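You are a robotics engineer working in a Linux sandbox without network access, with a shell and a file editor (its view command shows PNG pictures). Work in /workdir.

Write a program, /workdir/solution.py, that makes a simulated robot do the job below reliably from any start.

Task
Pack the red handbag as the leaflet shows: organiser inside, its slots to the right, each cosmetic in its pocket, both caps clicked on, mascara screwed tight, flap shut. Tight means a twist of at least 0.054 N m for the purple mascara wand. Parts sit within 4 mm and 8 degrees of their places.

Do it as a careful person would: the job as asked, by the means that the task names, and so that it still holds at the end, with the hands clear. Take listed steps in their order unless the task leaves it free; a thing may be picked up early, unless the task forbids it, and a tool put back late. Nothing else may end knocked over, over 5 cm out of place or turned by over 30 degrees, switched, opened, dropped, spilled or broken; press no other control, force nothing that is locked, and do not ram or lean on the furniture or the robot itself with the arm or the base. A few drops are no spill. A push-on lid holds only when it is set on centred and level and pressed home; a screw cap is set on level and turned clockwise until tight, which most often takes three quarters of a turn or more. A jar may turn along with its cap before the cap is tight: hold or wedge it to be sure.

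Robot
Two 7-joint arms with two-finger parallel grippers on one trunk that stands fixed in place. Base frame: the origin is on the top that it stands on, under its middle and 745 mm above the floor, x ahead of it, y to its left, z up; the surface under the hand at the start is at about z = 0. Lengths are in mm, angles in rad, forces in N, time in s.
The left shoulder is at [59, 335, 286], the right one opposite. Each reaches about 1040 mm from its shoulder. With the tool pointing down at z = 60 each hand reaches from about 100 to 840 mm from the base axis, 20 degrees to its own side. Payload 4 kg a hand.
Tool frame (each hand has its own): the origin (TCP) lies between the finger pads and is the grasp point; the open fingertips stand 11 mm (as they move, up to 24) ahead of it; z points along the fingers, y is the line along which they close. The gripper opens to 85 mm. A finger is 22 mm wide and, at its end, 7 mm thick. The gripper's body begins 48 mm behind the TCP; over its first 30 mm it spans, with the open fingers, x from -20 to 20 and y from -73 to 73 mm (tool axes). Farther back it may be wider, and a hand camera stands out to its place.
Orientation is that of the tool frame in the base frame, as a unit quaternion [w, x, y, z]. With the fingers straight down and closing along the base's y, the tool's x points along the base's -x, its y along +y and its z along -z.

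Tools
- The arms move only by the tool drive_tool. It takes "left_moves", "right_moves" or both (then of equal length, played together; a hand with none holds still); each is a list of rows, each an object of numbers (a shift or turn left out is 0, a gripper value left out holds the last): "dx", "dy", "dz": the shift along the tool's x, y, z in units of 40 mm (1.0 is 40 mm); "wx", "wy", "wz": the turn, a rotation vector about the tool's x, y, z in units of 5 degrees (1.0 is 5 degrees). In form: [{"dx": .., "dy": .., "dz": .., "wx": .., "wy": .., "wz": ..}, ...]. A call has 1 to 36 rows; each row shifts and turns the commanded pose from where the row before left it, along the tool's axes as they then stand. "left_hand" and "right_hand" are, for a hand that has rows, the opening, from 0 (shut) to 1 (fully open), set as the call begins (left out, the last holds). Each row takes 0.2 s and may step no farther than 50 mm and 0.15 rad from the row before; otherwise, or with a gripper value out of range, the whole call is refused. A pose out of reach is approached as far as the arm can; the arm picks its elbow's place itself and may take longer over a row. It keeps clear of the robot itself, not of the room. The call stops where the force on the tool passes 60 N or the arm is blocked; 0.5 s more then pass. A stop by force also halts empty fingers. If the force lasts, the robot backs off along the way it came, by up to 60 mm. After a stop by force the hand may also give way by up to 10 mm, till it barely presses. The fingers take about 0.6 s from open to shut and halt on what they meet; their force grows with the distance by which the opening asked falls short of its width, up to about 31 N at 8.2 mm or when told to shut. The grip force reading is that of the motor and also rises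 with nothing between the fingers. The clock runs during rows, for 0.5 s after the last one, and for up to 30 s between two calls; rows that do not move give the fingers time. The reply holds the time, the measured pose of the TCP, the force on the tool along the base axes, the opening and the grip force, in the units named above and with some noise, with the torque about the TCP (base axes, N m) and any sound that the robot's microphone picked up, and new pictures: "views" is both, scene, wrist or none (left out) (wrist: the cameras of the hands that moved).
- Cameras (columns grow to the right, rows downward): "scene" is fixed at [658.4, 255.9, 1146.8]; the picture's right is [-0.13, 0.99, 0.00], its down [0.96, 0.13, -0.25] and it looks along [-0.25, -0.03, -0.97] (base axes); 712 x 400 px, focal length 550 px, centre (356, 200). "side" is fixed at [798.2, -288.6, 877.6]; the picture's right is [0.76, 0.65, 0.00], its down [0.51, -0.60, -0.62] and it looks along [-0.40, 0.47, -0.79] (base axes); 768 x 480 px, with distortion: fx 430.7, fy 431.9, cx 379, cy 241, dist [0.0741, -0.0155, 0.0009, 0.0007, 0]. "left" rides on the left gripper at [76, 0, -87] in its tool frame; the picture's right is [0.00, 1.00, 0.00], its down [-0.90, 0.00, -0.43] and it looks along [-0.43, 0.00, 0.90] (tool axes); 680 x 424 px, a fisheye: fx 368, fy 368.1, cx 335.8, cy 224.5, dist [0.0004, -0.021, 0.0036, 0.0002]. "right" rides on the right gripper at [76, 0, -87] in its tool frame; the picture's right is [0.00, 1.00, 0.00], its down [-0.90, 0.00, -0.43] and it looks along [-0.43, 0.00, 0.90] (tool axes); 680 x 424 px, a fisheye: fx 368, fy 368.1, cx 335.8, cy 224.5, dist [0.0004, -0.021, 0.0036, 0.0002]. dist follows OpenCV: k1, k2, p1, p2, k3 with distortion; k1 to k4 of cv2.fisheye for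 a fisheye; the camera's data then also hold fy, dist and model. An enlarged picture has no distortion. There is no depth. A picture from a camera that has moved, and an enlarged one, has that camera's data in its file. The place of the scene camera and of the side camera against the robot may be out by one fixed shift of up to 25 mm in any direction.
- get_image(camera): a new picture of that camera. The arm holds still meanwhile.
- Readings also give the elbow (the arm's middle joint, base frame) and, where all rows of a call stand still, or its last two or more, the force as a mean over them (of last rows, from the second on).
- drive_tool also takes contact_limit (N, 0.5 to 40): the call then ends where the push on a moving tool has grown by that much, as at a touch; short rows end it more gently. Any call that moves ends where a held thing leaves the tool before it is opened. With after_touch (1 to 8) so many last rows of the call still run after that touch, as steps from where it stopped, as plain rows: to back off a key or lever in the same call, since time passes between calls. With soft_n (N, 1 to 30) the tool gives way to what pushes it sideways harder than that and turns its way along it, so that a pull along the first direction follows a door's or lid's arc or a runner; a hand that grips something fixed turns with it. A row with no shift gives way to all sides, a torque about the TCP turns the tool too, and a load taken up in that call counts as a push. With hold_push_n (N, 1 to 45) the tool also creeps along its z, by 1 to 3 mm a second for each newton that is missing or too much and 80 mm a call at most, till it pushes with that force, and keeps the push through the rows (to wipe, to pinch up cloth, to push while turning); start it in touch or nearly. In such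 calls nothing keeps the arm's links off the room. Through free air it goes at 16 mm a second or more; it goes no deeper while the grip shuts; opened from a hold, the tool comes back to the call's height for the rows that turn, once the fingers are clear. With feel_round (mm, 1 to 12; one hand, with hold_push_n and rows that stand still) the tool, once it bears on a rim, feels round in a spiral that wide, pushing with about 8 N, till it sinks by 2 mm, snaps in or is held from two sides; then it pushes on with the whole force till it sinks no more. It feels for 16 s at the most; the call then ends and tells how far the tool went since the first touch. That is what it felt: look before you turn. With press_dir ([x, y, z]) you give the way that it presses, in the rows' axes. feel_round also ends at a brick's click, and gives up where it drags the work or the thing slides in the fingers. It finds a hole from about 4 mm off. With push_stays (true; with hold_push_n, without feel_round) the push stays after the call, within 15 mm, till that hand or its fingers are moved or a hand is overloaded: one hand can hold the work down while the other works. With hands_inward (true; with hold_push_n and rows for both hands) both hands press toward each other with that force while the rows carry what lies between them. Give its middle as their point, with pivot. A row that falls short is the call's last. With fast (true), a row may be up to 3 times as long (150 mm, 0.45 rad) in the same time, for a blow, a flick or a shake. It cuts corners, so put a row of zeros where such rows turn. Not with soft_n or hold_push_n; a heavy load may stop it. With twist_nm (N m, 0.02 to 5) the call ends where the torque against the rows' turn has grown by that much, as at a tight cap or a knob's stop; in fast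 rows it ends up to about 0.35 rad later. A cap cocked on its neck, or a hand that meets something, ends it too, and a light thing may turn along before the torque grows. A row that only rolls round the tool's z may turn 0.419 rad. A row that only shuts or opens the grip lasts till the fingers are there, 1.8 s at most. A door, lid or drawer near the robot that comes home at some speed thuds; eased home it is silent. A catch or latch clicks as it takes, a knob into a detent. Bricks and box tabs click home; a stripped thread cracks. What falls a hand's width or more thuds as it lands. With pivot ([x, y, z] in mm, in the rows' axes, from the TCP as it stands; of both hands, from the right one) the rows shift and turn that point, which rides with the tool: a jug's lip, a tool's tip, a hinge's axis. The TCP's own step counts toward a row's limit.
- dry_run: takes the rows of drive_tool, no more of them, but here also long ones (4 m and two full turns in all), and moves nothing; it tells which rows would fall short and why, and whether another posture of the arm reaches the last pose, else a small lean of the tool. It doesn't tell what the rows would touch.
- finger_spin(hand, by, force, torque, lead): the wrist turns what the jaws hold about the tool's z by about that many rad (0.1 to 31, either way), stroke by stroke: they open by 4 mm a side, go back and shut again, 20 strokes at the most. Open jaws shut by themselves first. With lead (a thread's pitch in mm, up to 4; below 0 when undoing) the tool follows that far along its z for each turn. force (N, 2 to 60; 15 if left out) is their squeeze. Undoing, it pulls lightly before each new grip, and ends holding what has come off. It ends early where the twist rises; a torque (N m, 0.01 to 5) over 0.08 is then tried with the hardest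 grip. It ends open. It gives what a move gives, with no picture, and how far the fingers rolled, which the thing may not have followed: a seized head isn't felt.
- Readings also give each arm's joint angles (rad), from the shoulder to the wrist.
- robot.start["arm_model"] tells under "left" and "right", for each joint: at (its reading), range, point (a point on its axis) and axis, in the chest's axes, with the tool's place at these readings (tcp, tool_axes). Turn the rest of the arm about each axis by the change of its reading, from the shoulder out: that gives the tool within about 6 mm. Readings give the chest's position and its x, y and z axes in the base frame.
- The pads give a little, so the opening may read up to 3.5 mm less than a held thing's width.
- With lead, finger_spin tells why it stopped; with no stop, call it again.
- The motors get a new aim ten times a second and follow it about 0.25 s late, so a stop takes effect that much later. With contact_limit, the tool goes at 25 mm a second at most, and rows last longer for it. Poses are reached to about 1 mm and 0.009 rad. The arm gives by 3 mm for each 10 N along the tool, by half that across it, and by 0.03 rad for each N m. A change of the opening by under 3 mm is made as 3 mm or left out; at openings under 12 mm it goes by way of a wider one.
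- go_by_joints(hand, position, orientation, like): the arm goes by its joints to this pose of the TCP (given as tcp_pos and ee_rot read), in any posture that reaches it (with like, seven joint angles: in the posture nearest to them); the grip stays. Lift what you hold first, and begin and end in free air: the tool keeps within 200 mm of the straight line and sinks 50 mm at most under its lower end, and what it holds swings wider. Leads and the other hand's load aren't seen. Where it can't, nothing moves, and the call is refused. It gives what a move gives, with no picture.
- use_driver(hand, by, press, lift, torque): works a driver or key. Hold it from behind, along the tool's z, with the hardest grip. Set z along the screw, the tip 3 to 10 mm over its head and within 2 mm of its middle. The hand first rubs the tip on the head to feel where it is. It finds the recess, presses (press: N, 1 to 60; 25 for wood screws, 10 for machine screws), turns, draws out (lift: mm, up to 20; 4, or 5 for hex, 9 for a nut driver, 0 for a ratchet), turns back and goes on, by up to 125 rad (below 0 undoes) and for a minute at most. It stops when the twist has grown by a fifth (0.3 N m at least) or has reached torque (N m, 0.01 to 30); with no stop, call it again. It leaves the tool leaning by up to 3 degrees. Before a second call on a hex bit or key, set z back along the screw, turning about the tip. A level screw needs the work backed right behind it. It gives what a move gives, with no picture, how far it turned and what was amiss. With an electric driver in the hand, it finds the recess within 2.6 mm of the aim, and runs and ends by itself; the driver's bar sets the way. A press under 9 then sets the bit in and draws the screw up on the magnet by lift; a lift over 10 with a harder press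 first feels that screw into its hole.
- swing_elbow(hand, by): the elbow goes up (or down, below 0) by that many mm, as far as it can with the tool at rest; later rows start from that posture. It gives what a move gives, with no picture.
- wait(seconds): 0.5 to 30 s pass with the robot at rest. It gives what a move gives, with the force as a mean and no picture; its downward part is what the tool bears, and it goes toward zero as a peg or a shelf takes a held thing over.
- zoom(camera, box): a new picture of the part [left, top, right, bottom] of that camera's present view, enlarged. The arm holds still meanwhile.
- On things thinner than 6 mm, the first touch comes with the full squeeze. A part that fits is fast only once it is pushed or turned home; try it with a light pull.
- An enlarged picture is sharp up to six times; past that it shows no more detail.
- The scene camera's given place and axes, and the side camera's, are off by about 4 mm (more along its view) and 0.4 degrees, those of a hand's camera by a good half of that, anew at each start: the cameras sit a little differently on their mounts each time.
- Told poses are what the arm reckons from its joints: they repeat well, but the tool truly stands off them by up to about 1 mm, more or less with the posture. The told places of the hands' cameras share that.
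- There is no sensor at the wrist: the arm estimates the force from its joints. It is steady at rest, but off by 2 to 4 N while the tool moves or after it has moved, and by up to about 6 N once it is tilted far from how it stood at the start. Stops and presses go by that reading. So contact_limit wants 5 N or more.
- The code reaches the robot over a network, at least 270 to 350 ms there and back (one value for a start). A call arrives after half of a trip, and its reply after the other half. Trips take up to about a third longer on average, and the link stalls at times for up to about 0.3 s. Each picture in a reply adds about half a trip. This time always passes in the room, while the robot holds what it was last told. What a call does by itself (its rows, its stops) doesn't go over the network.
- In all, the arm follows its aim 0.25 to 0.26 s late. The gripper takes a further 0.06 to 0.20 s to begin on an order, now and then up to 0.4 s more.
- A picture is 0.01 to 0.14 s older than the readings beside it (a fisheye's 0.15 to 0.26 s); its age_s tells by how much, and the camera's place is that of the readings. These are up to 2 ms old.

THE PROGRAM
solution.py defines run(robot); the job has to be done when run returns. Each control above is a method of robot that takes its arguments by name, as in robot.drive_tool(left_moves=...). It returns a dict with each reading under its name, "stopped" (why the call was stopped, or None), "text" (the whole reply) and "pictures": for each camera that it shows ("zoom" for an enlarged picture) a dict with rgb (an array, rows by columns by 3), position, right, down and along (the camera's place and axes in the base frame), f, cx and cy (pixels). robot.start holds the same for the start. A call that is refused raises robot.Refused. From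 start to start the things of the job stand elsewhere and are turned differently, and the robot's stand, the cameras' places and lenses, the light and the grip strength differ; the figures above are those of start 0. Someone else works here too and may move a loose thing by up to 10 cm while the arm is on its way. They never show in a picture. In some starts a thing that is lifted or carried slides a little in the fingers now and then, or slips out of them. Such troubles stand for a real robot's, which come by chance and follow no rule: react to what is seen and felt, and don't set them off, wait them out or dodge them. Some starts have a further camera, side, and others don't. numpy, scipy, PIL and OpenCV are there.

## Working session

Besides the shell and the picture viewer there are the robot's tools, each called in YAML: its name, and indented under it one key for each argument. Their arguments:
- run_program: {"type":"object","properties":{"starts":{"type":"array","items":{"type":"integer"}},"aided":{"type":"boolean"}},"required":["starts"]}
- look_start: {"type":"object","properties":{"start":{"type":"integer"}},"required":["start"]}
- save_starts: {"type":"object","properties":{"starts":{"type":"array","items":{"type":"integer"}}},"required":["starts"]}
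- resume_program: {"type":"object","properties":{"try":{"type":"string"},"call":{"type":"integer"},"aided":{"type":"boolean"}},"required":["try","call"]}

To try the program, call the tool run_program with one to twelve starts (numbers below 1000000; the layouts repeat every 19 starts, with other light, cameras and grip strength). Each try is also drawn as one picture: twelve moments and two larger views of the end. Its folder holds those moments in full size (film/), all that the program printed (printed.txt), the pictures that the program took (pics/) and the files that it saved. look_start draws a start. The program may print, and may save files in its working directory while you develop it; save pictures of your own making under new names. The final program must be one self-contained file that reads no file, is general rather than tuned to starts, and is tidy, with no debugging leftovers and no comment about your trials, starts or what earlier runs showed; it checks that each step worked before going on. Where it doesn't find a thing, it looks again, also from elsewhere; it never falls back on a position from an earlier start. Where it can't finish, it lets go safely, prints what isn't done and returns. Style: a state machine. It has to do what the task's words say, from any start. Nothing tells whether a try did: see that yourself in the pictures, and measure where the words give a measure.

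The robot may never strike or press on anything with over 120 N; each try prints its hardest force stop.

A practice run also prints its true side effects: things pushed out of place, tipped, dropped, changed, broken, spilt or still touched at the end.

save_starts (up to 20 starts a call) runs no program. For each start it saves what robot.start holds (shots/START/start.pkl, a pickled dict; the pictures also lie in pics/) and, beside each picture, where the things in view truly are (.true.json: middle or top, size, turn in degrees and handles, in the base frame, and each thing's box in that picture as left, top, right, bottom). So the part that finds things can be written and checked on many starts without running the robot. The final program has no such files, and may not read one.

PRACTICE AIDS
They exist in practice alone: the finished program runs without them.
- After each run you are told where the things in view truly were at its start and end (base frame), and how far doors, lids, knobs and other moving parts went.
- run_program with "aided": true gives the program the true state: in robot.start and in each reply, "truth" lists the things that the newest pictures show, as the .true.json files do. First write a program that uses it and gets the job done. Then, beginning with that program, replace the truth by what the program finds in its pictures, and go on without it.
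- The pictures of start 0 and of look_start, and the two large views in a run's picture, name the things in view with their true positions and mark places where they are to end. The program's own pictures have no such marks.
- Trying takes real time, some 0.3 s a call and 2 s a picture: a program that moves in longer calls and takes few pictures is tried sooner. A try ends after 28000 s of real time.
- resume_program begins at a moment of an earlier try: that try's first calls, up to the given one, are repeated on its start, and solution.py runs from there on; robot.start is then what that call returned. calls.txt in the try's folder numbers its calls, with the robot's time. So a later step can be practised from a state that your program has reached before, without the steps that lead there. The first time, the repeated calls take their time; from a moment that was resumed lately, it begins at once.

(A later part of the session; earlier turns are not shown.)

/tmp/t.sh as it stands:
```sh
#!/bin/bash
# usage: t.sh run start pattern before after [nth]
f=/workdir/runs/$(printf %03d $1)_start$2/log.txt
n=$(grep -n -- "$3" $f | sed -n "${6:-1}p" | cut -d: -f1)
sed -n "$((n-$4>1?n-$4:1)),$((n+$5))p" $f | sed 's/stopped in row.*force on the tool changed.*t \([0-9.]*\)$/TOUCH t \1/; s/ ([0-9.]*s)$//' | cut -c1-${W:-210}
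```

```bash
cd /workdir && W=290 /tmp/t.sh 34 18 TROUBLE 16 14; echo; W=300 /tmp/t.sh 34 15 TROUBLE 4 4; echo; W=300 /tmp/t.sh 34 6 TROUBLE 8 12;
```

```text
 #53 drive l 17 {'left_hand': 1.0} [251.8, 118.0, 345.2] F [-0.1, -1.1, 0.3] op 85.1 E [106, 227, 691]   t 127.1
 #54 drive l 6  [250.3, 118.6, 136.7] F [-0.8, -0.3, -0.3] op 85.1 E [145, 129, 645]   t 129.2
 #55 shot 13 left 
    search perfume -> perfume [145.4 257.6  11.5] LY -178 0.75 TRUE [145.0, 258.0, 11.0] -88.0 t90
    refit perfume [145.4 257.7  11.5] LY -178 share 0.42 moved [-0.  0.  0.] TRUE [145.0, 258.0, 11.0] -88.0 t90 ov011
== GRASP perfume call 55 t 129.2
    plan perfume right cost 4.22 direct False tcp [155. 250.  32.] psi -178 axis [ 0.25  0.34 -0.91] open 37 out 1 landing perfume [271.1  71.4  62. ] 99.8
 #56 drive l 2  [250.4, 118.7, 166.0] F [-0.3, -0.5, -0.5] op 85.1 E [137, 148, 657]   t 132.4
 #57 drive l 23  [284.0, 599.3, 400.3] F [1.6, -0.6, -0.6] op 85.1 E [90, 351, 705]   t 138.0
 #58 drive r 28 {'right_hand': 0.44} [137.0, 226.8, 209.4] F [-0.8, -0.7, 2.4] op 36.9 E [111, -139, 657]   t 145.8
 #59 drive r 4  [138.2, 226.3, 94.6] F [-0.5, -0.8, 0.4] op 36.9 E [94, -75, 619]   t 147.4
 #60 shot 14 right 
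    refit perfume [145.7 257.8  11.5] LY -178 share 0.66 moved [0.3 0.1 0. ] TRUE [145.0, 258.0, 11.0] -88.0 t90 ov012
    borne_out perfume 0.56
 #61 drive r 3  [150.1, 241.7, 62.9] F [5.4, -0.8, 4.4] op 39.1 E [92, -48, 597]   t 149.4
 #62 drive r 10 {'contact_limit': 6.0} [151.2, 245.2, 61.8] F [2.2, 0.7, 2.9] op 39.1 E [94, -47, 595] TOUCH t 150.9
!! TROUBLE the fingers met something on their way to the perfume
== RECOVER perfume call 62 t 150.9
 #63 drive r 8  [141.1, 230.0, 180.1] F [1.7, 0.0, 0.0] op 37.2 E [114, -123, 648]   t 153.3
== FIND perfume call 63 t 153.3
 #64 drive r 3  [140.6, 229.6, 269.0] F [0.3, 1.3, 0.8] op 37.2 E [117, -163, 668]   t 155.3
 #65 drive r 9 {'right_hand': 1.0} [229.6, 246.1, 334.5] F [0.2, -0.2, -1.3] op 85.1 E [238, -81, 575]   t 158.0
 #66 shot 15 right 
    search perfume -> perfume [363.3 261.1  75. ] -0.1 0.10 TRUE [144.0, 267.0, 11.0] -88.0 t90
 #67 drive r 3 {'right_hand': 1.0} [206.8, 172.5, 334.4] F [-0.2, -0.5, -0.1] op 85.1 E [230, -156, 629]   t 160.0
 #68 shot 16 right 
    search perfume -> perfume [363.5 265.7  75. ] -0.1 0.18 TRUE [144.0, 267.0, 11.0] -88.0 t90
 #69 drive r 11 {'right_hand': 1.0} [266.0, 404.6, 324.7] F [-1.5, 0.8, -2.0] op 85.1 E [222, -52, 556]   t 163.9
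 #70 shot 17 right 
    search perfume -> perfume [376.2 101.2  50. ] -0.1 0.08 TRUE [144.0, 267.0, 11.0] -88.0 t90
 #71 drive r 5 {'right_hand': 1.0} [377.5, 305.6, 335.8] F [1.1, -0.7, 0.2] op 85.1 E [251, -54, 540]   t 166.5

 #61 drive r 9 {'contact_limit': 6.0} [241.3, 67.9, 57.8] F [1.2, 2.7, 3.6] op 22.3 E [226, 43, 388] TOUCH t 148.6
 #62 drive r 1 {'right_hand': 0.4} [241.3, 67.8, 57.6] F [1.2, 2.6, 2.7] op 34.5 E [226, 43, 388]   t 149.9
 #63 swing r 0 {'by': 300.0} [241.3, 67.9, 57.8] F [1.2, 2.6, 2.8] op 34.5 E [226, 43, 388]  right hand out of reach, approached as far as the arm can: row 1 t 151.0
 #64 drive r 4  [241.3, 67.9, 57.7] F [1.3, 2.5, 2.7] op 34.5 E [226, 43, 388]  right hand out of reach, approached as far as the arm can: row 1 (row 1: joint 6, 7 at its end (1 is at the shoulder); short by 21.0 mm and 0.0 rad) t 152.0
!! TROUBLE the right hand was held up on its way
== RECOVER perfume call 64 t 152.0
 #65 swing r 0 {'by': 300.0} [241.3, 67.9, 57.8] F [1.2, 2.6, 2.6] op 34.5 E [226, 43, 388]  right hand out of reach, approached as far as the arm can: row 1 t 153.2
 #66 drive r 8  [246.3, 61.2, 63.5] F [2.1, 2.0, 0.8] op 34.5 E [232, 39, 393]  right hand out of reach, approached as far as the arm can: row 1 (row 1: joint 6, 7 at its end (1 is at the shoulder); short by 11.0 mm and 0.0 rad) t 154.2
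== FIND perfume call 66 t 154.2

 #300 drive l 9  [284.1, 600.0, 399.7] F [0.3, -1.2, -0.3] op 85.3 E [121, 332, 702]   t 597.5
 #301 swing l 0 {'by': 300.0} [284.4, 599.6, 399.6] F [0.3, -1.3, -0.3] op 85.3 E [121, 332, 702]  left hand out of reach, approached as far as the arm can: row 1 t 598.6
 #302 drive r 23 {'right_hand': 0.59} [190.8, 253.3, 285.0] F [-0.5, -1.8, -0.4] op 49.9 E [110, -52, 597]   t 604.2
 #303 drive r 2  [191.5, 254.0, 248.2] F [0.1, -1.9, 0.5] op 49.9 E [108, -46, 593]   t 605.6
 #304 drive r 12 {'contact_limit': 6.0} [191.5, 254.6, 194.9] F [-0.4, -0.8, -0.6] op 49.9 E [108, -39, 586]   t 609.1
 #305 drive r 36  [313.8, 244.2, 268.2] F [-1.3, -1.0, 0.7] op 50.5 E [177, -37, 565]   t 617.2
 #306 drive r 23  [376.4, 239.5, 244.0] F [-0.6, -0.5, 0.4] op 49.9 E [216, -29, 535]  heard: click t 622.7
 #307 drive r 3  [376.4, 238.2, 319.9] F [-0.5, -0.9, -0.6] op 49.9 E [241, -9, 489]  right hand out of reach, approached as far as the arm can: row 2 (row 2: joint 4, 6 at its end (1 is at the shoulder); short by 10.0 mm and 0.0 rad) t 626.1
!! TROUBLE the right hand was held up on its way
== RECOVER None call 307 t 626.1
== LATCH None call 307 t 626.1
 #308 drive r 4 {'right_hand': 1.0} [304.2, 303.1, 335.0] F [-0.9, -0.5, 1.8] op 85.3 E [111, 5, 536]   t 628.1
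 #309 shot 54 right 
    borne_out handbag 0.90
    borne_out handbag 0.25
== LEAVE None call 309 t 628.1
 #310 drive r 25  [301.2, -420.3, 377.9] F [-0.3, -0.7, 0.4] op 85.3 E [-12, -400, 695]   t 634.7
 #311 swing r 0 {'by': 300.0} [301.8, -419.9, 378.1] F [-1.1, -0.7, 1.1] op 85.3 E [-6, -362, 700]  right hand out of reach, approached as far as the arm can: row 1 t 636.5
END t 636.5 calls 311 cpu 28
```

View /workdir/runs/034_start18/film.png

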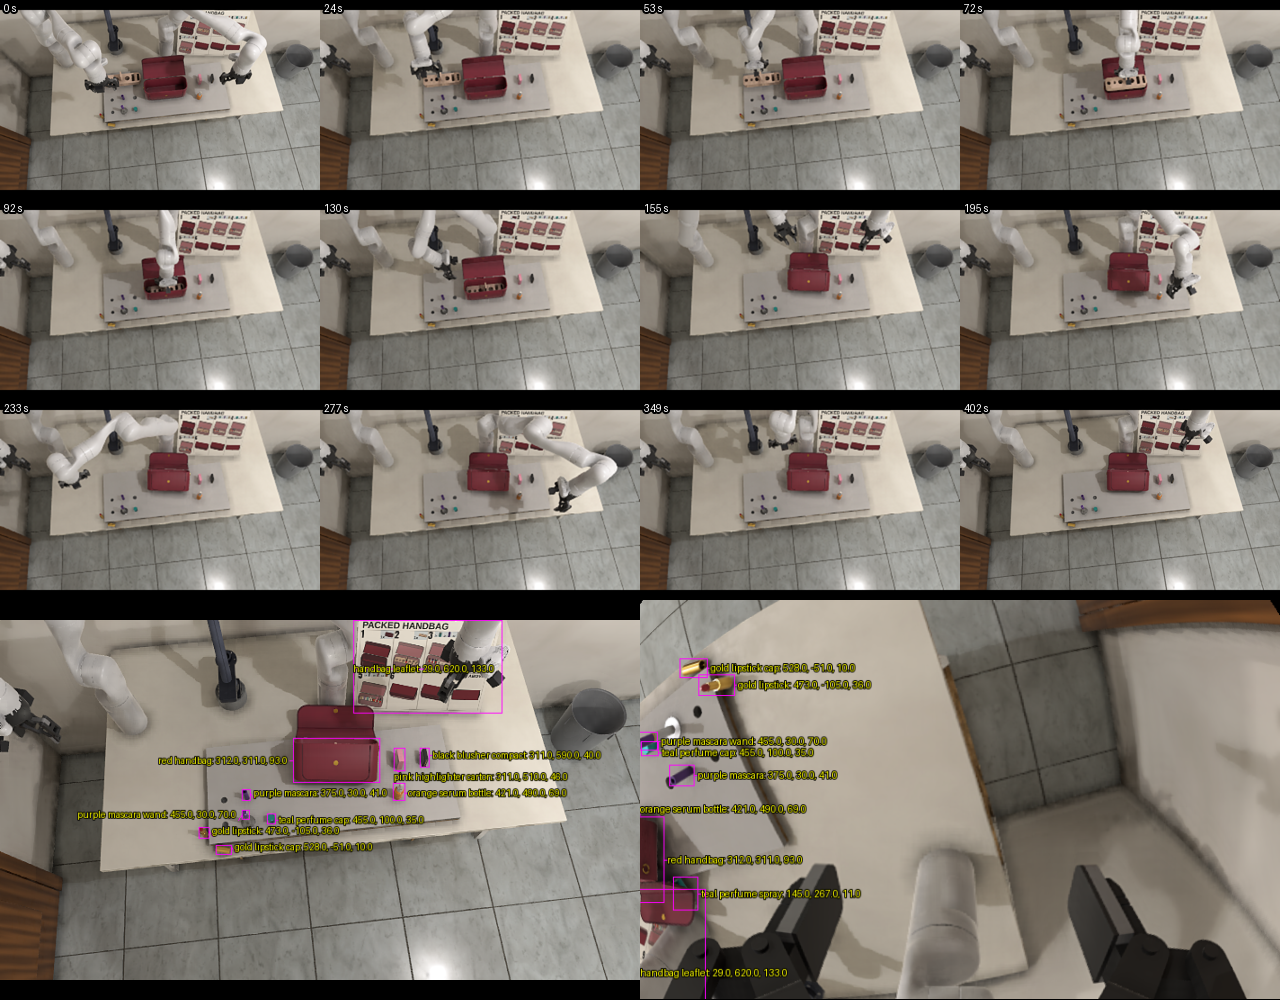

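```bash
cd /workdir && ls && wc -l src/*.py dev/*.py && cat src/a_motion.py
```

```text
dev
my
old
pics
runs
shots
show_truth.py
solution.py
src
start0
   300 src/a_motion.py
   189 src/b_view.py
   207 src/c_models.py
   283 src/d_world.py
   320 src/e_hands.py
   509 src/f_job.py
    69 dev/base.py
    25 dev/cam.py
    55 dev/dv.py
    30 dev/exp.py
   106 dev/hooks.py
    19 dev/kin.py
    18 dev/m1.py
    13 dev/m2.py
     9 dev/m3.py
    18 dev/mont.py
     2 dev/sol_dev.py
    30 dev/tr.py
  2202 total
"""Packs the handbag as its leaflet shows. Lengths are in mm, angles in rad, forces in N."""
from enum import Enum
from functools import cached_property, lru_cache

import cv2
import numpy as np
from scipy.optimize import least_squares
from scipy.spatial.transform import Rotation

UP = np.array([0.0, 0.0, 1.0])
QUARTER = np.pi / 2


class Trouble(Exception):
    """A step did not work; the state machine decides whether to try it again."""


# ---------------------------------------------------------------- geometry

def rotvec(v):
    return cv2.Rodrigues(np.asarray(v, float))[0]


def unrot(matrix):
    return Rotation.from_matrix(matrix).as_rotvec()


def about_z(angle):
    c, s = np.cos(angle), np.sin(angle)
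    return np.array([[c, -s, 0.0], [s, c, 0.0], [0.0, 0.0, 1.0]])


def wrap(angle):
    return (angle + np.pi) % (2 * np.pi) - np.pi


def unit(v):
    v = np.asarray(v, float)
    return v / (np.linalg.norm(v, axis=-1, keepdims=True) + 1e-12)


def at_height(p, z):
    return np.array([p[0], p[1], z], float)


def heading(angle):
    return np.array([np.cos(angle), np.sin(angle), 0.0])


def bearing(v):
    return float(np.arctan2(v[1], v[0]))


def apart(p, q):
    return float(np.hypot(p[0] - q[0], p[1] - q[1]))


class Place:
    """Where a thing or a hand is: its origin and its axes."""

    def __init__(self, origin, axes=np.eye(3)):
        self.origin, self.axes = np.array(origin, float), np.array(axes, float)

    @classmethod
    def level(cls, p, yaw):
        return cls(p, about_z(yaw))

    @classmethod
    def hand(cls, p, psi, lean=0.0):
        """Fingers down, camera on the side psi; a positive lean swings the fingertips toward the camera."""
        return cls(p, about_z(psi) @ np.diag([1.0, -1.0, -1.0]) @ rotvec([0.0, lean, 0.0]))

    @property
    def yaw(self):
        return bearing(self.axes[:, 0])

    @property
    def psi(self):
        return bearing([-self.axes[1, 1], self.axes[0, 1]])

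    @property
    def axis(self):
        return self.axes[:, 2]

    def out(self, q):
        return np.asarray(q, float) @ self.axes.T + self.origin

    def within(self, p):
        return (np.asarray(p, float) - self.origin) @ self.axes

    def shifted(self, by):
        return Place(self.origin + by, self.axes)

    def raised_to(self, z):
        return Place(at_height(self.origin, z), self.axes)

    def backed(self, by):
        return Place(self.origin - by * self.axis, self.axes)

    def nudged(self, change):
        """Shifted, and turned about its origin, by amounts along its own axes."""
        return Place(self.out(change[:3]), self.axes @ rotvec(change[3:]))

    def __matmul__(self, inner):
        return Place(self.out(inner.origin), self.axes @ inner.axes)

    def inverse(self):
        return Place(self.within(np.zeros(3)), self.axes.T)


def between(corners, step=45.0):
    """Poses, a row apart, along the straight lines from the first of the corners through the others."""
    poses = []
    for start, goal in zip(corners, corners[1:]):
        way = start.inverse() @ goal
        turn = unrot(way.axes)
        count = int(np.ceil(max(np.linalg.norm(way.origin) / step, np.linalg.norm(turn) / min(0.145, 0.012 * step + 0.02), 1)))
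        poses += [start.nudged(np.r_[way.origin, turn] * (k + 1) / count) for k in range(count)]
    return poses


def tip_reach(opening):
    """How far the fingertips stand ahead of the TCP at this opening."""
    return float(np.interp(opening, [0, 20, 40, 60, 85], [24.2, 23.8, 22.0, 18.6, 11.0]))


# ---------------------------------------------------------------- arms

# The room behind the robot is not seen. A joint may rest so far behind its shoulder, and may pass so far behind it.
LEEWAY, LEEWAY_PASSING = 110.0, 140.0


class Arm:
    """One arm, moved to poses in the base frame."""

    def __init__(self, robot, side):
        self.robot, self.side = robot, side
        self.reading = robot.start
        model = robot.start["arm_model"][side]
        chest = np.array(robot.start["chest position"], float)
        self.zero = np.array(model["at"])
        self.limits = np.array(model["range"])
        self.points = np.array(model["point"]) + chest
        self.axes = unit(model["axis"])
        self.tool = Place(np.array(model["tcp"]) + chest, np.array(model["tool_axes"]).T)
        self.shoulder, self.front = self.points[1], heading(0.0)
        self.upper, self.fore, self.palm = np.linalg.norm(np.diff([*self.points[1::2], self.tool.origin], axis=0), axis=1)
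        self.sign = 1.0 if side == "right" else -1.0

    def read(self, name):
        return self.reading[f"{self.side}_{name}"]

    @property
    def pose(self):
        w, x, y, z = self.read("ee_rot")
        return Place(self.read("tcp_pos"), Rotation.from_quat([x, y, z, w]).as_matrix())

    @property
    def opening(self):
        return self.read("opening")

    @property
    def lift(self):
        """The upward force on the tool."""
        return self.read("contact_force")[2]

    def heard(self, *sounds):
        lines = [line for line in self.reading["text"].splitlines() if "heard" in line]
        return any(sound in line for sound in sounds for line in lines)

    def ask(self, name, **arguments):
        try:
            return getattr(self.robot, name)(**arguments)
        except self.robot.Refused as refusal:
            raise Trouble(f"{name} was refused: {refusal}") from refusal

    def call(self, name, **arguments):
        self.reading = self.ask(name, **arguments)

    def forward(self, joints):
        """The tool's place, and the joints' points and axes, at these joint angles."""
        turn, shift, points, axes = np.eye(3), np.zeros(3), [], []
        for point, axis, angle in zip(self.points, self.axes, joints - self.zero):
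            points.append(turn @ point + shift)
            axes.append(turn @ axis)
            turn = turn @ rotvec(axis * angle)
            shift = points[-1] - turn @ point
        return Place(shift, turn) @ self.tool, np.array(points), np.array(axes)

    def radial(self, p):
        return bearing(p - self.shoulder)

    def twist(self, pose):
        """The wrist's roll at this pose: zero with the camera facing away from the shoulder."""
        return wrap(pose.psi - self.radial(pose.origin))

    def posture(self, pose, roll=None):
        """Joint angles with the elbow up for this pose, the last near roll if given, and by how much they miss it."""
        low, high = self.limits[:, 0] + 0.1, self.limits[:, 1] - 0.1
        radial = self.radial(pose.backed(self.palm).origin)
        roll = self.sign * wrap(pose.psi - radial) if roll is None else roll
        seed = np.clip([self.sign * radial, 0.5, 0, 1.7, 0, 0.9, roll], low + 1e-3, high - 1e-3)
        weights = np.array([0.1, 0.1, 1.0, 0.1, 0.2, 0.1, 0.05])

        def miss(joints):
            got = self.forward(joints)[0]
            return np.r_[got.origin - pose.origin, 300 * unrot(got.axes @ pose.axes.T), weights * (joints - seed)]

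        fit = least_squares(miss, seed, bounds=(low, high), max_nfev=30)
        return fit.x, float(np.linalg.norm(fit.fun[:6]))

    def raised_elbow(self, pose):
        """Where the elbow is when it is as high as this pose lets it be."""
        line = pose.backed(self.palm).origin - self.shoulder
        span, way = np.linalg.norm(line), unit(line)
        along = min(self.upper, (span**2 + self.upper**2 - self.fore**2) / (2 * span))
        return self.shoulder + along * way + np.sqrt(self.upper**2 - along**2) * unit(UP - way[2] * way)

    def behind(self, *points):
        return float(((self.shoulder - np.array(points)) @ self.front).max())

    def may_reach(self, pose):
        wrist = pose.backed(self.palm).origin
        return (abs(self.twist(pose)) < 2.7 and 275 < np.linalg.norm(wrist - self.shoulder) < self.upper + self.fore - 4
                and self.behind(self.raised_elbow(pose), wrist, pose.origin) < LEEWAY)

    def reaches(self, *poses):
        return all(map(self.may_reach, poses)) and all(self.posture(pose)[1] < 1.0 for pose in poses)

    def jump(self, pose):
        """Go by the joints, through free air, into the elbow-up posture."""
        x, y, z, w = Rotation.from_matrix(pose.axes).as_quat()
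        self.call("go_by_joints", hand=self.side, position=pose.origin.tolist(), orientation=[w, x, y, z],
                  like=self.posture(pose)[0].tolist())

    def foresee(self, poses):
        """On the way through the poses: whether the elbow swings too far back, and whether the arm is strained at all."""
        joints, strays, strained = np.array(self.read("joint angles")), False, False
        farthest = max(LEEWAY_PASSING, self.behind(self.read("elbow")) + 5.0)
        for pose in poses:
            for _ in range(3):
                tool, points, axes = self.forward(joints)
                slopes = np.r_[np.cross(axes, tool.origin - points).T / 1000, axes.T]
                miss = np.r_[(pose.origin - tool.origin) / 1000, unrot(pose.axes @ tool.axes.T)]
                joints = joints + slopes.T @ np.linalg.solve(slopes @ slopes.T + 1e-4 * np.eye(6), miss)
            strays |= self.behind(points[3]) > farthest
            strained |= points[3, 2] < self.shoulder[2] or (np.abs(joints) > self.limits[:, 1] + 0.02)[3:].any()
        return strays, strays or strained

    def raise_elbow(self, slack=40.0):
        if np.linalg.norm(self.raised_elbow(self.pose) - self.read("elbow")) > slack:
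            self.call("swing_elbow", hand=self.side, by=300.0)

    def prepare(self, poses):
        """Raise the elbow if the way through the poses calls for it; gives what is then foreseen."""
        if not self.foresee(poses)[1]:
            return False, False
        self.raise_elbow()
        return self.foresee(poses)

    def swing(self, start, goal):
        """Poses between these two, through which the joints move evenly."""
        first, last = self.posture(start, self.read("joint angles")[6])[0], self.posture(goal)[0]
        count = int(np.ceil(np.abs(last - first).max() / 0.27))
        return [self.forward(joints)[0] for joints in np.linspace(first, last, count + 1)[1:-1]]

    def drive(self, rows, opening=None, **options):
        """Play rows of (shift, turn) in the tool's axes; tell whether none was stopped."""
        moves = [dict(zip(("dx", "dy", "dz", "wx", "wy", "wz"), (np.array(row) / ([40] * 3 + [np.radians(5)] * 3)).tolist()))
                 for row in rows]
        if opening is not None:
            options[f"{self.side}_hand"] = float(np.clip(opening / 85.0, 0.0, 1.0))
        for first in range(0, len(moves), 36):
            self.call("drive_tool", **{f"{self.side}_moves": moves[first:first + 36]}, **options)
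            if self.reading["stopped"]:
                return False
        return True

    def follow(self, poses, rest=1, **options):
        """Pass through these poses, a row each, and stand still for some more rows; tell whether the last was reached."""
        if self.prepare(poses)[0]:
            raise Trouble(f"the {self.side} elbow has no room")
        steps = [a.inverse() @ b for a, b in zip([self.pose] + poses, poses)]
        rows = [np.r_[step.origin, unrot(step.axes)] for step in steps] + [np.zeros(6)] * rest
        return self.drive(rows, **options) and self.off(poses[-1]) < 8.0

    def go(self, *goals, step=45.0, **options):
        """The same along straight lines through the goals, with a row of rest at each corner."""
        corners = [self.pose] + [goal for goal in goals for _ in range(2)]
        return self.follow(between(corners[:-1], step), **options)

    def off(self, goal):
        """How far the hand is from the goal, counting 100 mm for each rad."""
        miss = goal.inverse() @ self.pose
        return float(np.linalg.norm(np.r_[miss.origin, 100 * unrot(miss.axes)]))

    def grip(self, opening):
        """Set the jaws and give the opening they came to."""
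        self.drive([np.zeros(6)], opening)
        return self.opening
```

```bash
cd /workdir && cat src/b_view.py src/c_models.py
```

```text
# ---------------------------------------------------------------- pictures

CAMERA_AXES = ("right", "down", "along")
MIXED = np.array([[0.3, 0.3, 0.3], [1.0, -1.0, 0.0], [0.5, 0.5, -1.0]])
# Against the grey of the board: hue and how far it may stray (degrees), range of saturation, range of value.
COLOURS = {"red": (350, 18, 0.28, 1.0, 0.06, 1.3), "pink": (343, 16, 0.16, 0.42, 0.55, 3.0),
           "gold": (44, 11.5, 0.32, 1.0, 0.25, 3.0), "orange": (25, 7.5, 0.42, 1.0, 0.3, 3.0),
           "beige": (22, 11, 0.14, 0.38, 0.3, 3.0), "teal": (178, 22, 0.22, 1.0, 0.15, 3.0),
           "purple": (266, 20, 0.2, 1.0, 0.1, 3.0), "black": (0, 180, 0.0, 0.25, 0.0, 0.45)}
# By how much each colour exceeds its surroundings in red, green and blue.
SENSES = {"gold": [0.5, 0.3, -0.8], "red": [0.9, -0.7, -0.2], "purple": [0.2, -0.8, 0.6], "teal": [-0.9, 0.5, 0.4],
          "orange": [0.8, 0.0, -0.8], "pink": [0.8, -0.8, 0.0], "black": [-0.33, -0.33, -0.33]}


class Camera:
    """What is learnt about a camera: its shift and turn away from where it is told to be, and its grey."""

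    def __init__(self, picture):
        self.picture, self.mount = picture, np.zeros(6)
        self.grey, self.balanced = np.median(picture["rgb"].reshape(-1, 3), 0), False


class View:
    """A picture with its camera and with what stood in front of that, as pairs of a thing and its place."""

    def __init__(self, picture, camera, screens=()):
        self.picture, self.camera, self.screens = picture, camera, list(screens)
        self.rgb = cv2.GaussianBlur(picture["rgb"].astype(np.float32), (0, 0), 0.7)
        self.height, self.width = self.rgb.shape[:2]
        self.told_axes = np.array([picture[k] for k in CAMERA_AXES], float)
        self.told_at = np.array(picture["position"], float)
        self.focal = np.array([picture["f"], picture.get("fy", picture["f"])], float)
        self.centre = np.array([picture["cx"], picture["cy"]], float) - 0.5

    def frame(self, mount=None):
        mount = self.camera.mount if mount is None else mount
        return rotvec(mount[3:]) @ self.told_axes, self.told_at + self.told_axes.T @ mount[:3]

    @property
    def eye(self):
        return self.frame()[1]

    def project(self, points, mount=None):
        axes, eye = self.frame(mount)
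        q = (np.asarray(points, float) - eye) @ axes.T
        model, k = self.picture.get("model"), self.picture.get("dist")
        if model == "fisheye":
            r = np.hypot(q[..., 0], q[..., 1]) + 1e-9
            a = np.minimum(np.arctan2(r, q[..., 2]), 1.5)
            flat = q[..., :2] * (a * (1 + k[0] * a**2 + k[1] * a**4 + k[2] * a**6 + k[3] * a**8) / r)[..., None]
        else:
            flat = q[..., :2] / np.maximum(q[..., 2:], 1.0)
            if model == "radial":
                r2 = np.minimum((flat**2).sum(-1, keepdims=True), 2.0)
                flat = flat * (1 + k[0] * r2 + k[1] * r2**2)
        return flat * self.focal + self.centre

    def rays(self, pixels):
        flat = (np.asarray(pixels, float) - self.centre) / self.focal
        model, k = self.picture.get("model"), self.picture.get("dist")
        seen = np.linalg.norm(flat, axis=-1, keepdims=True) + 1e-9
        a = seen
        for _ in range(8 * bool(model)):
            a = seen / (1 + k[0] * a**2 + k[1] * a**4 + (k[2] * a**6 + k[3] * a**8) * (model == "fisheye"))
        side, ahead = (np.sin(a), np.cos(a)) if model == "fisheye" else (a, np.ones_like(a))
        return unit(np.concatenate([flat / seen * side, ahead], -1) @ self.frame()[0])

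    def on_level(self, pixels, z):
        rays, eye = self.rays(pixels), self.eye
        return eye + rays * (z - eye[2]) / np.minimum(rays[..., 2:], -1e-3)

    def shows(self, pixels, margin=3):
        return ((pixels >= margin) & (pixels <= [self.width - 1 - margin, self.height - 1 - margin])).all(-1)

    def sample(self, image, pixels):
        flat = pixels.reshape(len(pixels), -1, 2).astype(np.float32)
        found = cv2.remap(image, flat[..., 0], flat[..., 1], cv2.INTER_LINEAR, borderMode=cv2.BORDER_REPLICATE)
        return found.reshape(pixels.shape[:-1] + image.shape[2:])

    def coloured(self, colour, pixels=None):
        """Which of these pixels, or of all, have this colour."""
        rgb = self.rgb if pixels is None else self.sample(self.rgb, pixels[:, None])
        hue, saturation, value = cv2.split(cv2.cvtColor((rgb / self.camera.grey).astype(np.float32), cv2.COLOR_RGB2HSV))
        middle, stray, pale, strong, dark, bright = COLOURS[colour]
        mask = (np.abs((hue - middle + 180) % 360 - 180) <= stray) & (pale <= saturation) & (saturation <= strong)
        mask &= (dark <= value) & (value <= bright)
        return mask if pixels is None else mask[:, 0]

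    def edges(self, points, tangents, outward, reach, colour):
        """Search across each model edge, reach mm either way, for the best step from outside to this colour.

        With no colour, any step will do.
        Gives the pixels found, the normals, mm per pixel and the height of each step.
        """
        pixels = self.project(points)
        along = unit(self.project(points + 0.2 * tangents) - pixels)
        normals = np.stack([along[:, 1], -along[:, 0]], 1)
        normals *= np.where(((self.project(points + 0.2 * outward) - pixels) * normals).sum(1) < 0, -1, 1)[:, None]
        scale = np.maximum((points - self.eye) @ self.told_axes[2], 20.0) / self.focal[0]
        half = int(np.clip(np.ceil(reach / np.median(scale)), 2, 70))
        offsets = np.arange(-half - 2, half + 3)
        grid = pixels[:, None] + offsets[None, :, None] * normals[:, None]
        profile = sum(self.sample(self.rgb, grid + k * along[:, None]) for k in (-3, -1.5, 0, 1.5, 3)) / 5
        step = (profile[:, 1:-3] - profile[:, 3:-1]) * 0.7 + (profile[:, :-4] - profile[:, 4:]) * 0.3
        score = np.linalg.norm(step @ MIXED.T, axis=2) if colour is None else step @ SENSES[colour]
        peaks = np.zeros_like(score)
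        inner = score[:, 1:-1]
        peaks[:, 1:-1] = inner * ((inner >= score[:, :-2]) & (inner >= score[:, 2:]))
        best = np.clip((peaks * (1 - 0.5 * (offsets[2:-2] / half) ** 2)).argmax(1), 1, score.shape[1] - 2)
        index = np.arange(len(points))
        before, top, after = (score[index, best + k] for k in (-1, 0, 1))
        fine = np.clip(0.5 * (before - after) / np.minimum(before - 2 * top + after, -1e-3), -0.5, 0.5)
        found = pixels + (best - half + fine)[:, None] * normals
        return found, normals, scale, peaks[index, best] * self.shows(found) * self.shows(pixels)


def fit_edges(views, outline, guess, spread, reaches=(4.0, 2.0, 1.0, 0.6), mount_spread=None):
    """Fit a model's parameters to the edges in the views, and on request the camera's mount with them.

    outline(parameters, view, hide) gives groups of (points, tangents, outward, colour, visible).
    Gives the parameters and the share of the visible outline that lies on an edge.
    """
    guess, spread = np.array(guess, float), np.array(spread, float)
    count, mount = len(guess), views[0].camera.mount
    if mount_spread is not None:
        guess, spread = np.r_[guess, mount], np.r_[spread, mount_spread]
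    now, share = np.zeros(len(guess)), 0.0
    for reach in reaches:
        values = guess + now * spread
        found, total = [], 0
        for view in views:
            for number, (points, tangents, outward, colour, visible) in enumerate(outline(values[:count], view, True)):
                keep = np.flatnonzero(visible & view.shows(view.project(points)))
                if len(keep):
                    pixels, normals, scale, height = view.edges(points[keep], tangents[keep], outward[keep], reach, colour)
                    good = height > 2.5
                    weight = np.clip(height / 10.0, 0.3, 1.0)
                    found.append((view, number, keep[good], pixels[good], normals[good], scale[good], weight[good]))
                    total += len(keep)
        if sum(len(f[2]) for f in found) < 8:
            return values[:count], 0.0
        weights = np.concatenate([f[6] for f in found])
        pixel_size = np.concatenate([f[5] for f in found])

        def misses(x):
            values = guess + x * spread
            trial = values[count:] if mount_spread is not None else None
            groups = {id(view): outline(values[:count], view, False) for view in views}
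            return np.concatenate([((view.project(groups[id(view)][number][0][keep], trial) - pixels) * normals).sum(1)
                                   * scale for view, number, keep, pixels, normals, scale, _ in found])

        miss = misses(now)
        slopes = np.stack([(misses(now + 0.01 * e) - miss) / 0.01 for e in np.eye(len(now))], 1)
        change, width = np.zeros(len(now)), np.maximum(0.25 * reach, 0.5 * pixel_size)
        for _ in range(12):
            w = weights / (1 + ((miss + slopes @ change) / width) ** 2) ** 2 / (3.0 * width) ** 2
            change = -np.linalg.solve(slopes.T @ (slopes * w[:, None]) + np.eye(len(now)), slopes.T @ (w * miss) + now)
        now = now + change
        share = float((np.abs(miss + slopes @ change) < np.maximum(0.35, 0.8 * pixel_size)).sum() / total)
        if mount_spread is not None:
            mount[:] = (guess + now * spread)[count:]
    return (guess + now * spread)[:count], share


def ring(centre, radius, count=36, axes=np.eye(3)):
    """Points, tangents and outward directions of a circle about the third of the axes."""
    a = np.arange(count) * 2 * np.pi / count
    outward = np.cos(a)[:, None] * axes[:, 0] + np.sin(a)[:, None] * axes[:, 1]
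    return np.asarray(centre) + radius * outward, np.cross(axes[:, 2], outward), outward


def oblong(centre, half_x, half_y, corner=0.0, counts=(10, 10)):
    """The same for a level rectangle with rounded corners."""
    parts = []
    for k in range(4):
        out, tangent = heading(k * np.pi / 2), heading((k + 1) * np.pi / 2)
        depth, half = (half_x, half_y) if k % 2 == 0 else (half_y, half_x)
        s = (np.arange(counts[k % 2]) + 0.5) / counts[k % 2] * 2 - 1
        points = depth * out + s[:, None] * (half - max(corner, 1.0)) * tangent
        parts.append((points, np.tile(tangent, (len(s), 1)), np.tile(out, (len(s), 1))))
        if corner > 3:
            arc = np.array([heading((k + a) * np.pi / 2) for a in (0.15, 0.38, 0.62, 0.85)])
            parts.append(((depth - corner) * out + (half - corner) * tangent + corner * arc, np.cross(UP, arc), arc))
    points, tangents, outward = (np.concatenate(p) for p in zip(*parts))
    return points + centre, tangents, outward


def joined(curves):
    return tuple(np.concatenate(p) for p in zip(*curves))
# ---------------------------------------------------------------- the things of the job
# The bag's frame has x toward its front and y toward the right end of the leaflet's drawings.

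BOARD_TOP, RIM, BAG_FLOOR = 22.0, 137.0, 28.0
HINGE, FLAP_OPEN, FLAP_LONG, FLAP_LIP = np.array([-46.0, 0.0, 140.0]), np.radians(172.0), 98.8, 66.0
DECK, POCKET_FLOOR, PLAY = 35.0, 7.0, 0.4
FACES = np.array([heading(k * np.pi / 8) for k in range(8)] + [UP])


class Solid:
    """A box with rounded upright edges, which is a cylinder when they are fully round."""

    def __init__(self, half, low, high, corner=0.0, colour=None, at=(0.0, 0.0), frame=Place(np.zeros(3))):
        self.half, self.corner, self.colour = np.array([*half, (high - low) / 2]), corner, colour
        self.place = frame @ Place([*at, (low + high) / 2])
        self.reach = np.abs(FACES) @ (self.half - [corner, corner, 0]) + corner * (FACES[:, 2] == 0)

    def distance(self, q):
        q = np.abs(self.place.within(q)) - self.half + [self.corner, self.corner, 0]
        x, y, height = q[..., 0], q[..., 1], q[..., 2]
        side = np.hypot(np.maximum(x, 0), np.maximum(y, 0)) + np.minimum(np.maximum(x, y), 0) - self.corner
        return np.hypot(np.maximum(side, 0), np.maximum(height, 0)) + np.minimum(np.maximum(side, height), 0)

    def crossing(self, eye, rays):
        """How far along each ray it enters and leaves; infinitely far where it misses."""
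        start, speed = FACES @ self.place.within(eye), rays @ (self.place.axes @ FACES.T) + 1e-12
        span = self.reach / np.abs(speed)
        enters, leaves = (-start / speed - span).max(-1), (-start / speed + span).min(-1)
        return np.where((enters < leaves) & (leaves > 0), enters, np.inf), leaves

    def skin(self, spacing):
        counts = np.maximum(2, 2 * (self.half[1::-1] - self.corner) / spacing).astype(int)
        round_ = self.corner >= self.half[:2].max()
        border = (ring([0, 0, 0], self.corner, max(12, int(5 * self.corner / spacing))) if round_
                  else oblong([0, 0, 0], *self.half[:2], self.corner, counts))[0]
        levels = np.linspace(-self.half[2], self.half[2], 2 + int(2 * self.half[2] / spacing))
        ends = [0.5 * border[::2] + z * UP for z in levels[[0, -1]]]
        return self.place.out(np.concatenate([border + z * UP for z in levels] + ends))


def disc(radius, low, high, colour=None, at=(0.0, 0.0)):
    return Solid((radius, radius), low, high, radius, colour, at)


class Thing:
    """Something made of solids, described in its own frame with z up and its foot at the origin.

    One that can be packed has holds: where the fingertips go, the hand's turn against it and the width between the pads.
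    The first is the one for packing. A tube has a hollow: the height and radius of its mouth.
    """

    holds, hollow = (), None

    def __init__(self, name, colour, solids):
        self.name, self.colour, self.solids = name, colour, solids
        corners = np.concatenate([s.place.out(s.half * (np.indices((2, 2, 2)).reshape(3, -1).T * 2 - 1)) for s in solids])
        self.corners, self.length, self.half = corners, corners[:, 2].max(), np.abs(corners[:, :2]).max(0)
        self.middle = (corners.max(0) + corners.min(0)) / 2
        self.body = max(solids, key=lambda solid: solid.half.prod())
        self.radius = float(np.linalg.norm(corners - self.middle, axis=1).max())

    def distance(self, q):
        return np.min([solid.distance(q) for solid in self.solids], 0)

    def entries(self, eye, rays):
        return np.array([solid.crossing(eye, rays)[0] for solid in self.solids])

    @cached_property
    def skin(self):
        return np.concatenate([solid.skin(float(np.clip(solid.half.min() / 2, 4, 12))) for solid in self.solids])


class Turned(Thing):
    """A round thing, as sections (from, to, radius at from, radius at to, colour) along its axis."""

    def __init__(self, name, colour, sections, grip, turn, hollow=None):
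        super().__init__(name, colour, [disc((r0 + r1) / 2, z0, z1, tint) for z0, z1, r0, r1, tint in sections])
        self.sections, self.hollow = sections, hollow
        self.holds = [(grip * UP, turn, 2 * max(min(r0, r1) for _, z1, r0, r1, _ in sections if z1 > grip))]

    def outline(self, eye):
        """The contour as seen from eye, as groups of (points, tangents, outward, colour, visible)."""
        groups, away, toward = [], max(np.hypot(eye[0], eye[1]), self.half[0] + 0.5), bearing(eye)
        for k, (z0, z1, r0, r1, colour) in enumerate(self.sections):
            share = np.linspace(0, 1, max(2, int((z1 - z0) / 2.5)) + 2)[1:-1, None]
            curves, visible = [], []
            for side in (-1, 1):
                out = heading(toward + side * np.arccos(r0 / away))
                points = (z0 + share * (z1 - z0)) * UP + r0 * out
                curves.append((points, np.tile(UP, (len(share), 1)), np.tile(out, (len(share), 1))))
                visible.append(np.full(len(share), r0 == r1 and away > r0 + 3))
            below = self.sections[k - 1][3] if k else 0.0
            above = self.sections[k + 1][2] if k + 1 < len(self.sections) else 0.0
            for z, r, face, step in ((z0, r0, -1.0, r0 - below), (z1, r1, 1.0, r1 - above)):
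                if step > 1.0:
                    points, tangents, out = ring([0, 0, z - 0.3 * face], r - 0.2, 32)
                    curves.append((points, tangents, out + face * UP))
                    visible.append(((eye - points) * out).sum(1) * (eye[2] - z) * face < 0)
            groups.append((*joined(curves), colour, np.concatenate(visible)))
        return groups


class Slab(Thing):
    """A flat box with rounded edges that stands on its side, long along its x."""

    def __init__(self, name, colour, half, length, rounding=0.0, holds=()):
        super().__init__(name, colour, [Solid(half, 0.0, length, rounding, colour)])
        self.rounding, self.holds = rounding, holds

    def outline(self, eye):
        core, curves, visible = self.solids[0].half - self.rounding, [], []
        for k in range(3):
            along, first, second = np.roll(np.eye(3), -k, 0)
            s = np.linspace(-1, 1, int(np.clip(core[k] / 1.5, 4, 60)))[:, None] * (core[k] - 1.0)
            for a in (first, -first):
                for b in (second, -second):
                    centre = self.middle + (a + b) * core
                    out = unit(np.cross(along, eye - centre))
                    out *= np.sign(out @ (a + b))
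                    curves.append((centre + self.rounding * out + s * along, np.tile(along, (len(s), 1)), np.tile(out, (len(s), 1))))
                    visible.append(np.full(len(s), min(out @ a, out @ b) > 0))
        return [(*joined(curves), self.colour, np.concatenate(visible))]


LIPSTICK = Turned("lipstick", "gold", [(0, 34, 9.5, 9.5, "gold"), (34, 56.5, 6.9, 6.9, "gold"), (56.5, 65, 5.7, 5.7, "red"),
                                       (65, 71, 5.7, 2.0, "red")], 43.0, QUARTER)
MASCARA = Turned("mascara", "purple", [(0, 62, 8.0, 8.0, "purple")], 46.0, QUARTER, hollow=(62.0, 3.5))
PERFUME = Turned("perfume", "teal", [(0, 60, 11.5, 11.5, "teal"), (60, 72, 7.6, 7.6, None), (72, 79, 6.2, 6.2, None),
                                     (79, 80, 6.2, 5.4, None)], 44.0, -QUARTER)
SERUM = Turned("serum", "orange", [(0, 50, 14.0, 14.0, "orange"), (50, 55, 13.0, 9.0, "orange"), (55, 69, 9.5, 9.5, None),
                                   (69, 93, 6.0, 6.0, None)], 57.0, QUARTER)
LIPSTICK_CAP = Turned("lipstick cap", "gold", [(0, 42, 9.5, 9.5, "gold")], 28.0, QUARTER, hollow=(0.0, 7.0))
PERFUME_CAP = Turned("perfume cap", "teal", [(0, 26, 11.5, 11.5, "teal")], 10.0, -QUARTER, hollow=(0.0, 7.5))
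WAND = Turned("mascara wand", "purple", [(0, 18, 2.6, 2.6, "black"), (18, 48, 1.6, 1.6, "black"), (48, 83, 8.0, 8.0, "purple")],
              69.0, -QUARTER)
CARTON = Slab("highlighter carton", "pink", (23.0, 8.0), 72.0, 0.5, [((0, 0, 54), 0.0, 16.0), ((0, 0, 54), QUARTER, 46.0)])
COMPACT = Slab("blusher compact", "black", (22.0, 6.0), 60.0, 3.8, [((0, -5, 47), -QUARTER, 44.0), ((0, 0, 42), 0.0, 12.0)])
BOARD = Slab("work board", None, (160.0, 380.0), BOARD_TOP)
STAND = Thing("wand stand", None, [disc(22.0, 0.0, 5.0), disc(7.0, 5.0, 54.0)])
# The room that is left to the leaflet, which leans on its stand behind the board; in the board's frame.
LEAFLET = Thing("leaflet", None, [Solid((25.0, 250.0), 0.0, 67.0 * k, at=(-165.0 - 50.0 * k, 350.0)) for k in (1, 2, 3, 4)])

POCKETS = {LIPSTICK: -96.0, MASCARA: -64.0, PERFUME: -31.0, SERUM: 33.0, CARTON: 69.0, COMPACT: 101.0}
SEATS = {PERFUME_CAP: (PERFUME, 60.0), LIPSTICK_CAP: (LIPSTICK, 34.0), WAND: (MASCARA, 14.0)}
# The board's own places for the things, in its frame.
RESTS = {LIPSTICK: (25, -330, 10), MASCARA: (25, -260, 10), PERFUME: (25, -190, 10), LIPSTICK_CAP: (105, -330, 10),
         WAND: (105, -260, 28), PERFUME_CAP: (105, -190, 22), SERUM: (70, 200, 22), CARTON: (-40, 220, 10),
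         COMPACT: (-40, 300, 10), STAND: (105, -260, 22)}


class Organiser(Thing):
    holds = [((0, 0, 72), 0.0, 10.0), ((0, 0, 76), QUARTER, 44.0)] + [((0, y, 12), QUARTER, 66.0) for y in (-45, 45, -85, 85)]

    def __init__(self):
        super().__init__("organiser", "beige", [Solid((33.0, 116.0), 0.0, DECK, 16.5, "beige"),
                                                Solid((22.0, 5.0), DECK, 100.0, colour="beige")])
        self.border = oblong([0, 0, DECK], 33.0, 116.0, 16.5, (30, 12))
        self.mouths = joined([oblong([0, y, DECK], *(thing.half + 0.5), counts=(5, 12)) if isinstance(thing, Slab)
                              else ring([0, y, DECK], thing.half[0] + PLAY) for thing, y in POCKETS.items()])

    def outline(self, eye):
        facing_away = ((self.border[0] - eye) * self.border[2]).sum(1) > 0
        return [(*self.mouths, "black", np.ones(len(self.mouths[0]), bool)), (*self.border, None, facing_away)]


class Bag(Thing):
    """The hollow bag, with its flap turned open by this angle."""

    def __init__(self, flap):
        hinge = Place(HINGE, rotvec([0, -flap, 0]))
        super().__init__("handbag", "red", [Solid((44.2, 123.6), BOARD_TOP, RIM, 28.0, "red"),
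                                            Solid((FLAP_LONG / 2, 127.0), -2.5, 2.5, 0.0, "red", (FLAP_LONG / 2, 0), hinge),
                                            Solid((2.5, 127.0), -FLAP_LIP, 0.0, 0.0, "red", (FLAP_LONG - 2.5, 0), hinge)])
        self.inside = Solid((41.2, 120.6), BAG_FLOOR, 2000.0, 25.0)
        self.rim = oblong([0, 0, RIM - 0.7], 44.2, 123.6, 28.0, (36, 16))

    def distance(self, q):
        shell = np.maximum(self.solids[0].distance(q), -self.inside.distance(q))
        return np.min([shell] + [solid.distance(q) for solid in self.solids[1:]], 0)

    def entries(self, eye, rays):
        found, (enters, leaves) = super().entries(eye, rays), self.inside.crossing(eye, rays)
        found[0] = np.where((enters <= found[0]) & (found[0] < leaves), leaves, found[0])
        return found

    def outline(self, eye):
        points, _, outward = self.rim
        return [(*self.rim, "red", (((points - eye) * outward).sum(1) > 0) & (points[:, 0] > -30))]


@lru_cache(maxsize=None)
def hand_shape(opening, with_wrist=True):
    """The fingers, and the gripper's body, camera and wrist behind them, in the tool's frame."""
    tip, half, solids = tip_reach(opening), opening / 2, []
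    for side in (-1, 1):
        for wide, inner, outer, near, far in ((11, half, half + 7, 0, 6.5), (11, half, half + 13.3, 6.5, 40),
                                              (14, half, half + 32, 40, 52), (16, half / 2, half + 44, 52, 72)):
            solids.append(Solid((wide, (outer - inner) / 2), tip - far, tip - near, colour="hand",
                                at=(0, side * (inner + outer) / 2)))
    if with_wrist:
        solids += [Solid((20, 66 + opening / 12), -90, -47), disc(39, -170, -88), disc(47, -360, -170),
                   Solid((13, 18), -128, -84, at=(-43, 0)), Solid((21, 22), -124, -79, at=(81, 0)),
                   Solid((23, 46), -175, -124, at=(63, 0))]
    return Thing("hand", None, solids)


ORGANISER, BAG, SHUT_BAG = Organiser(), Bag(FLAP_OPEN), Bag(0.0)
```

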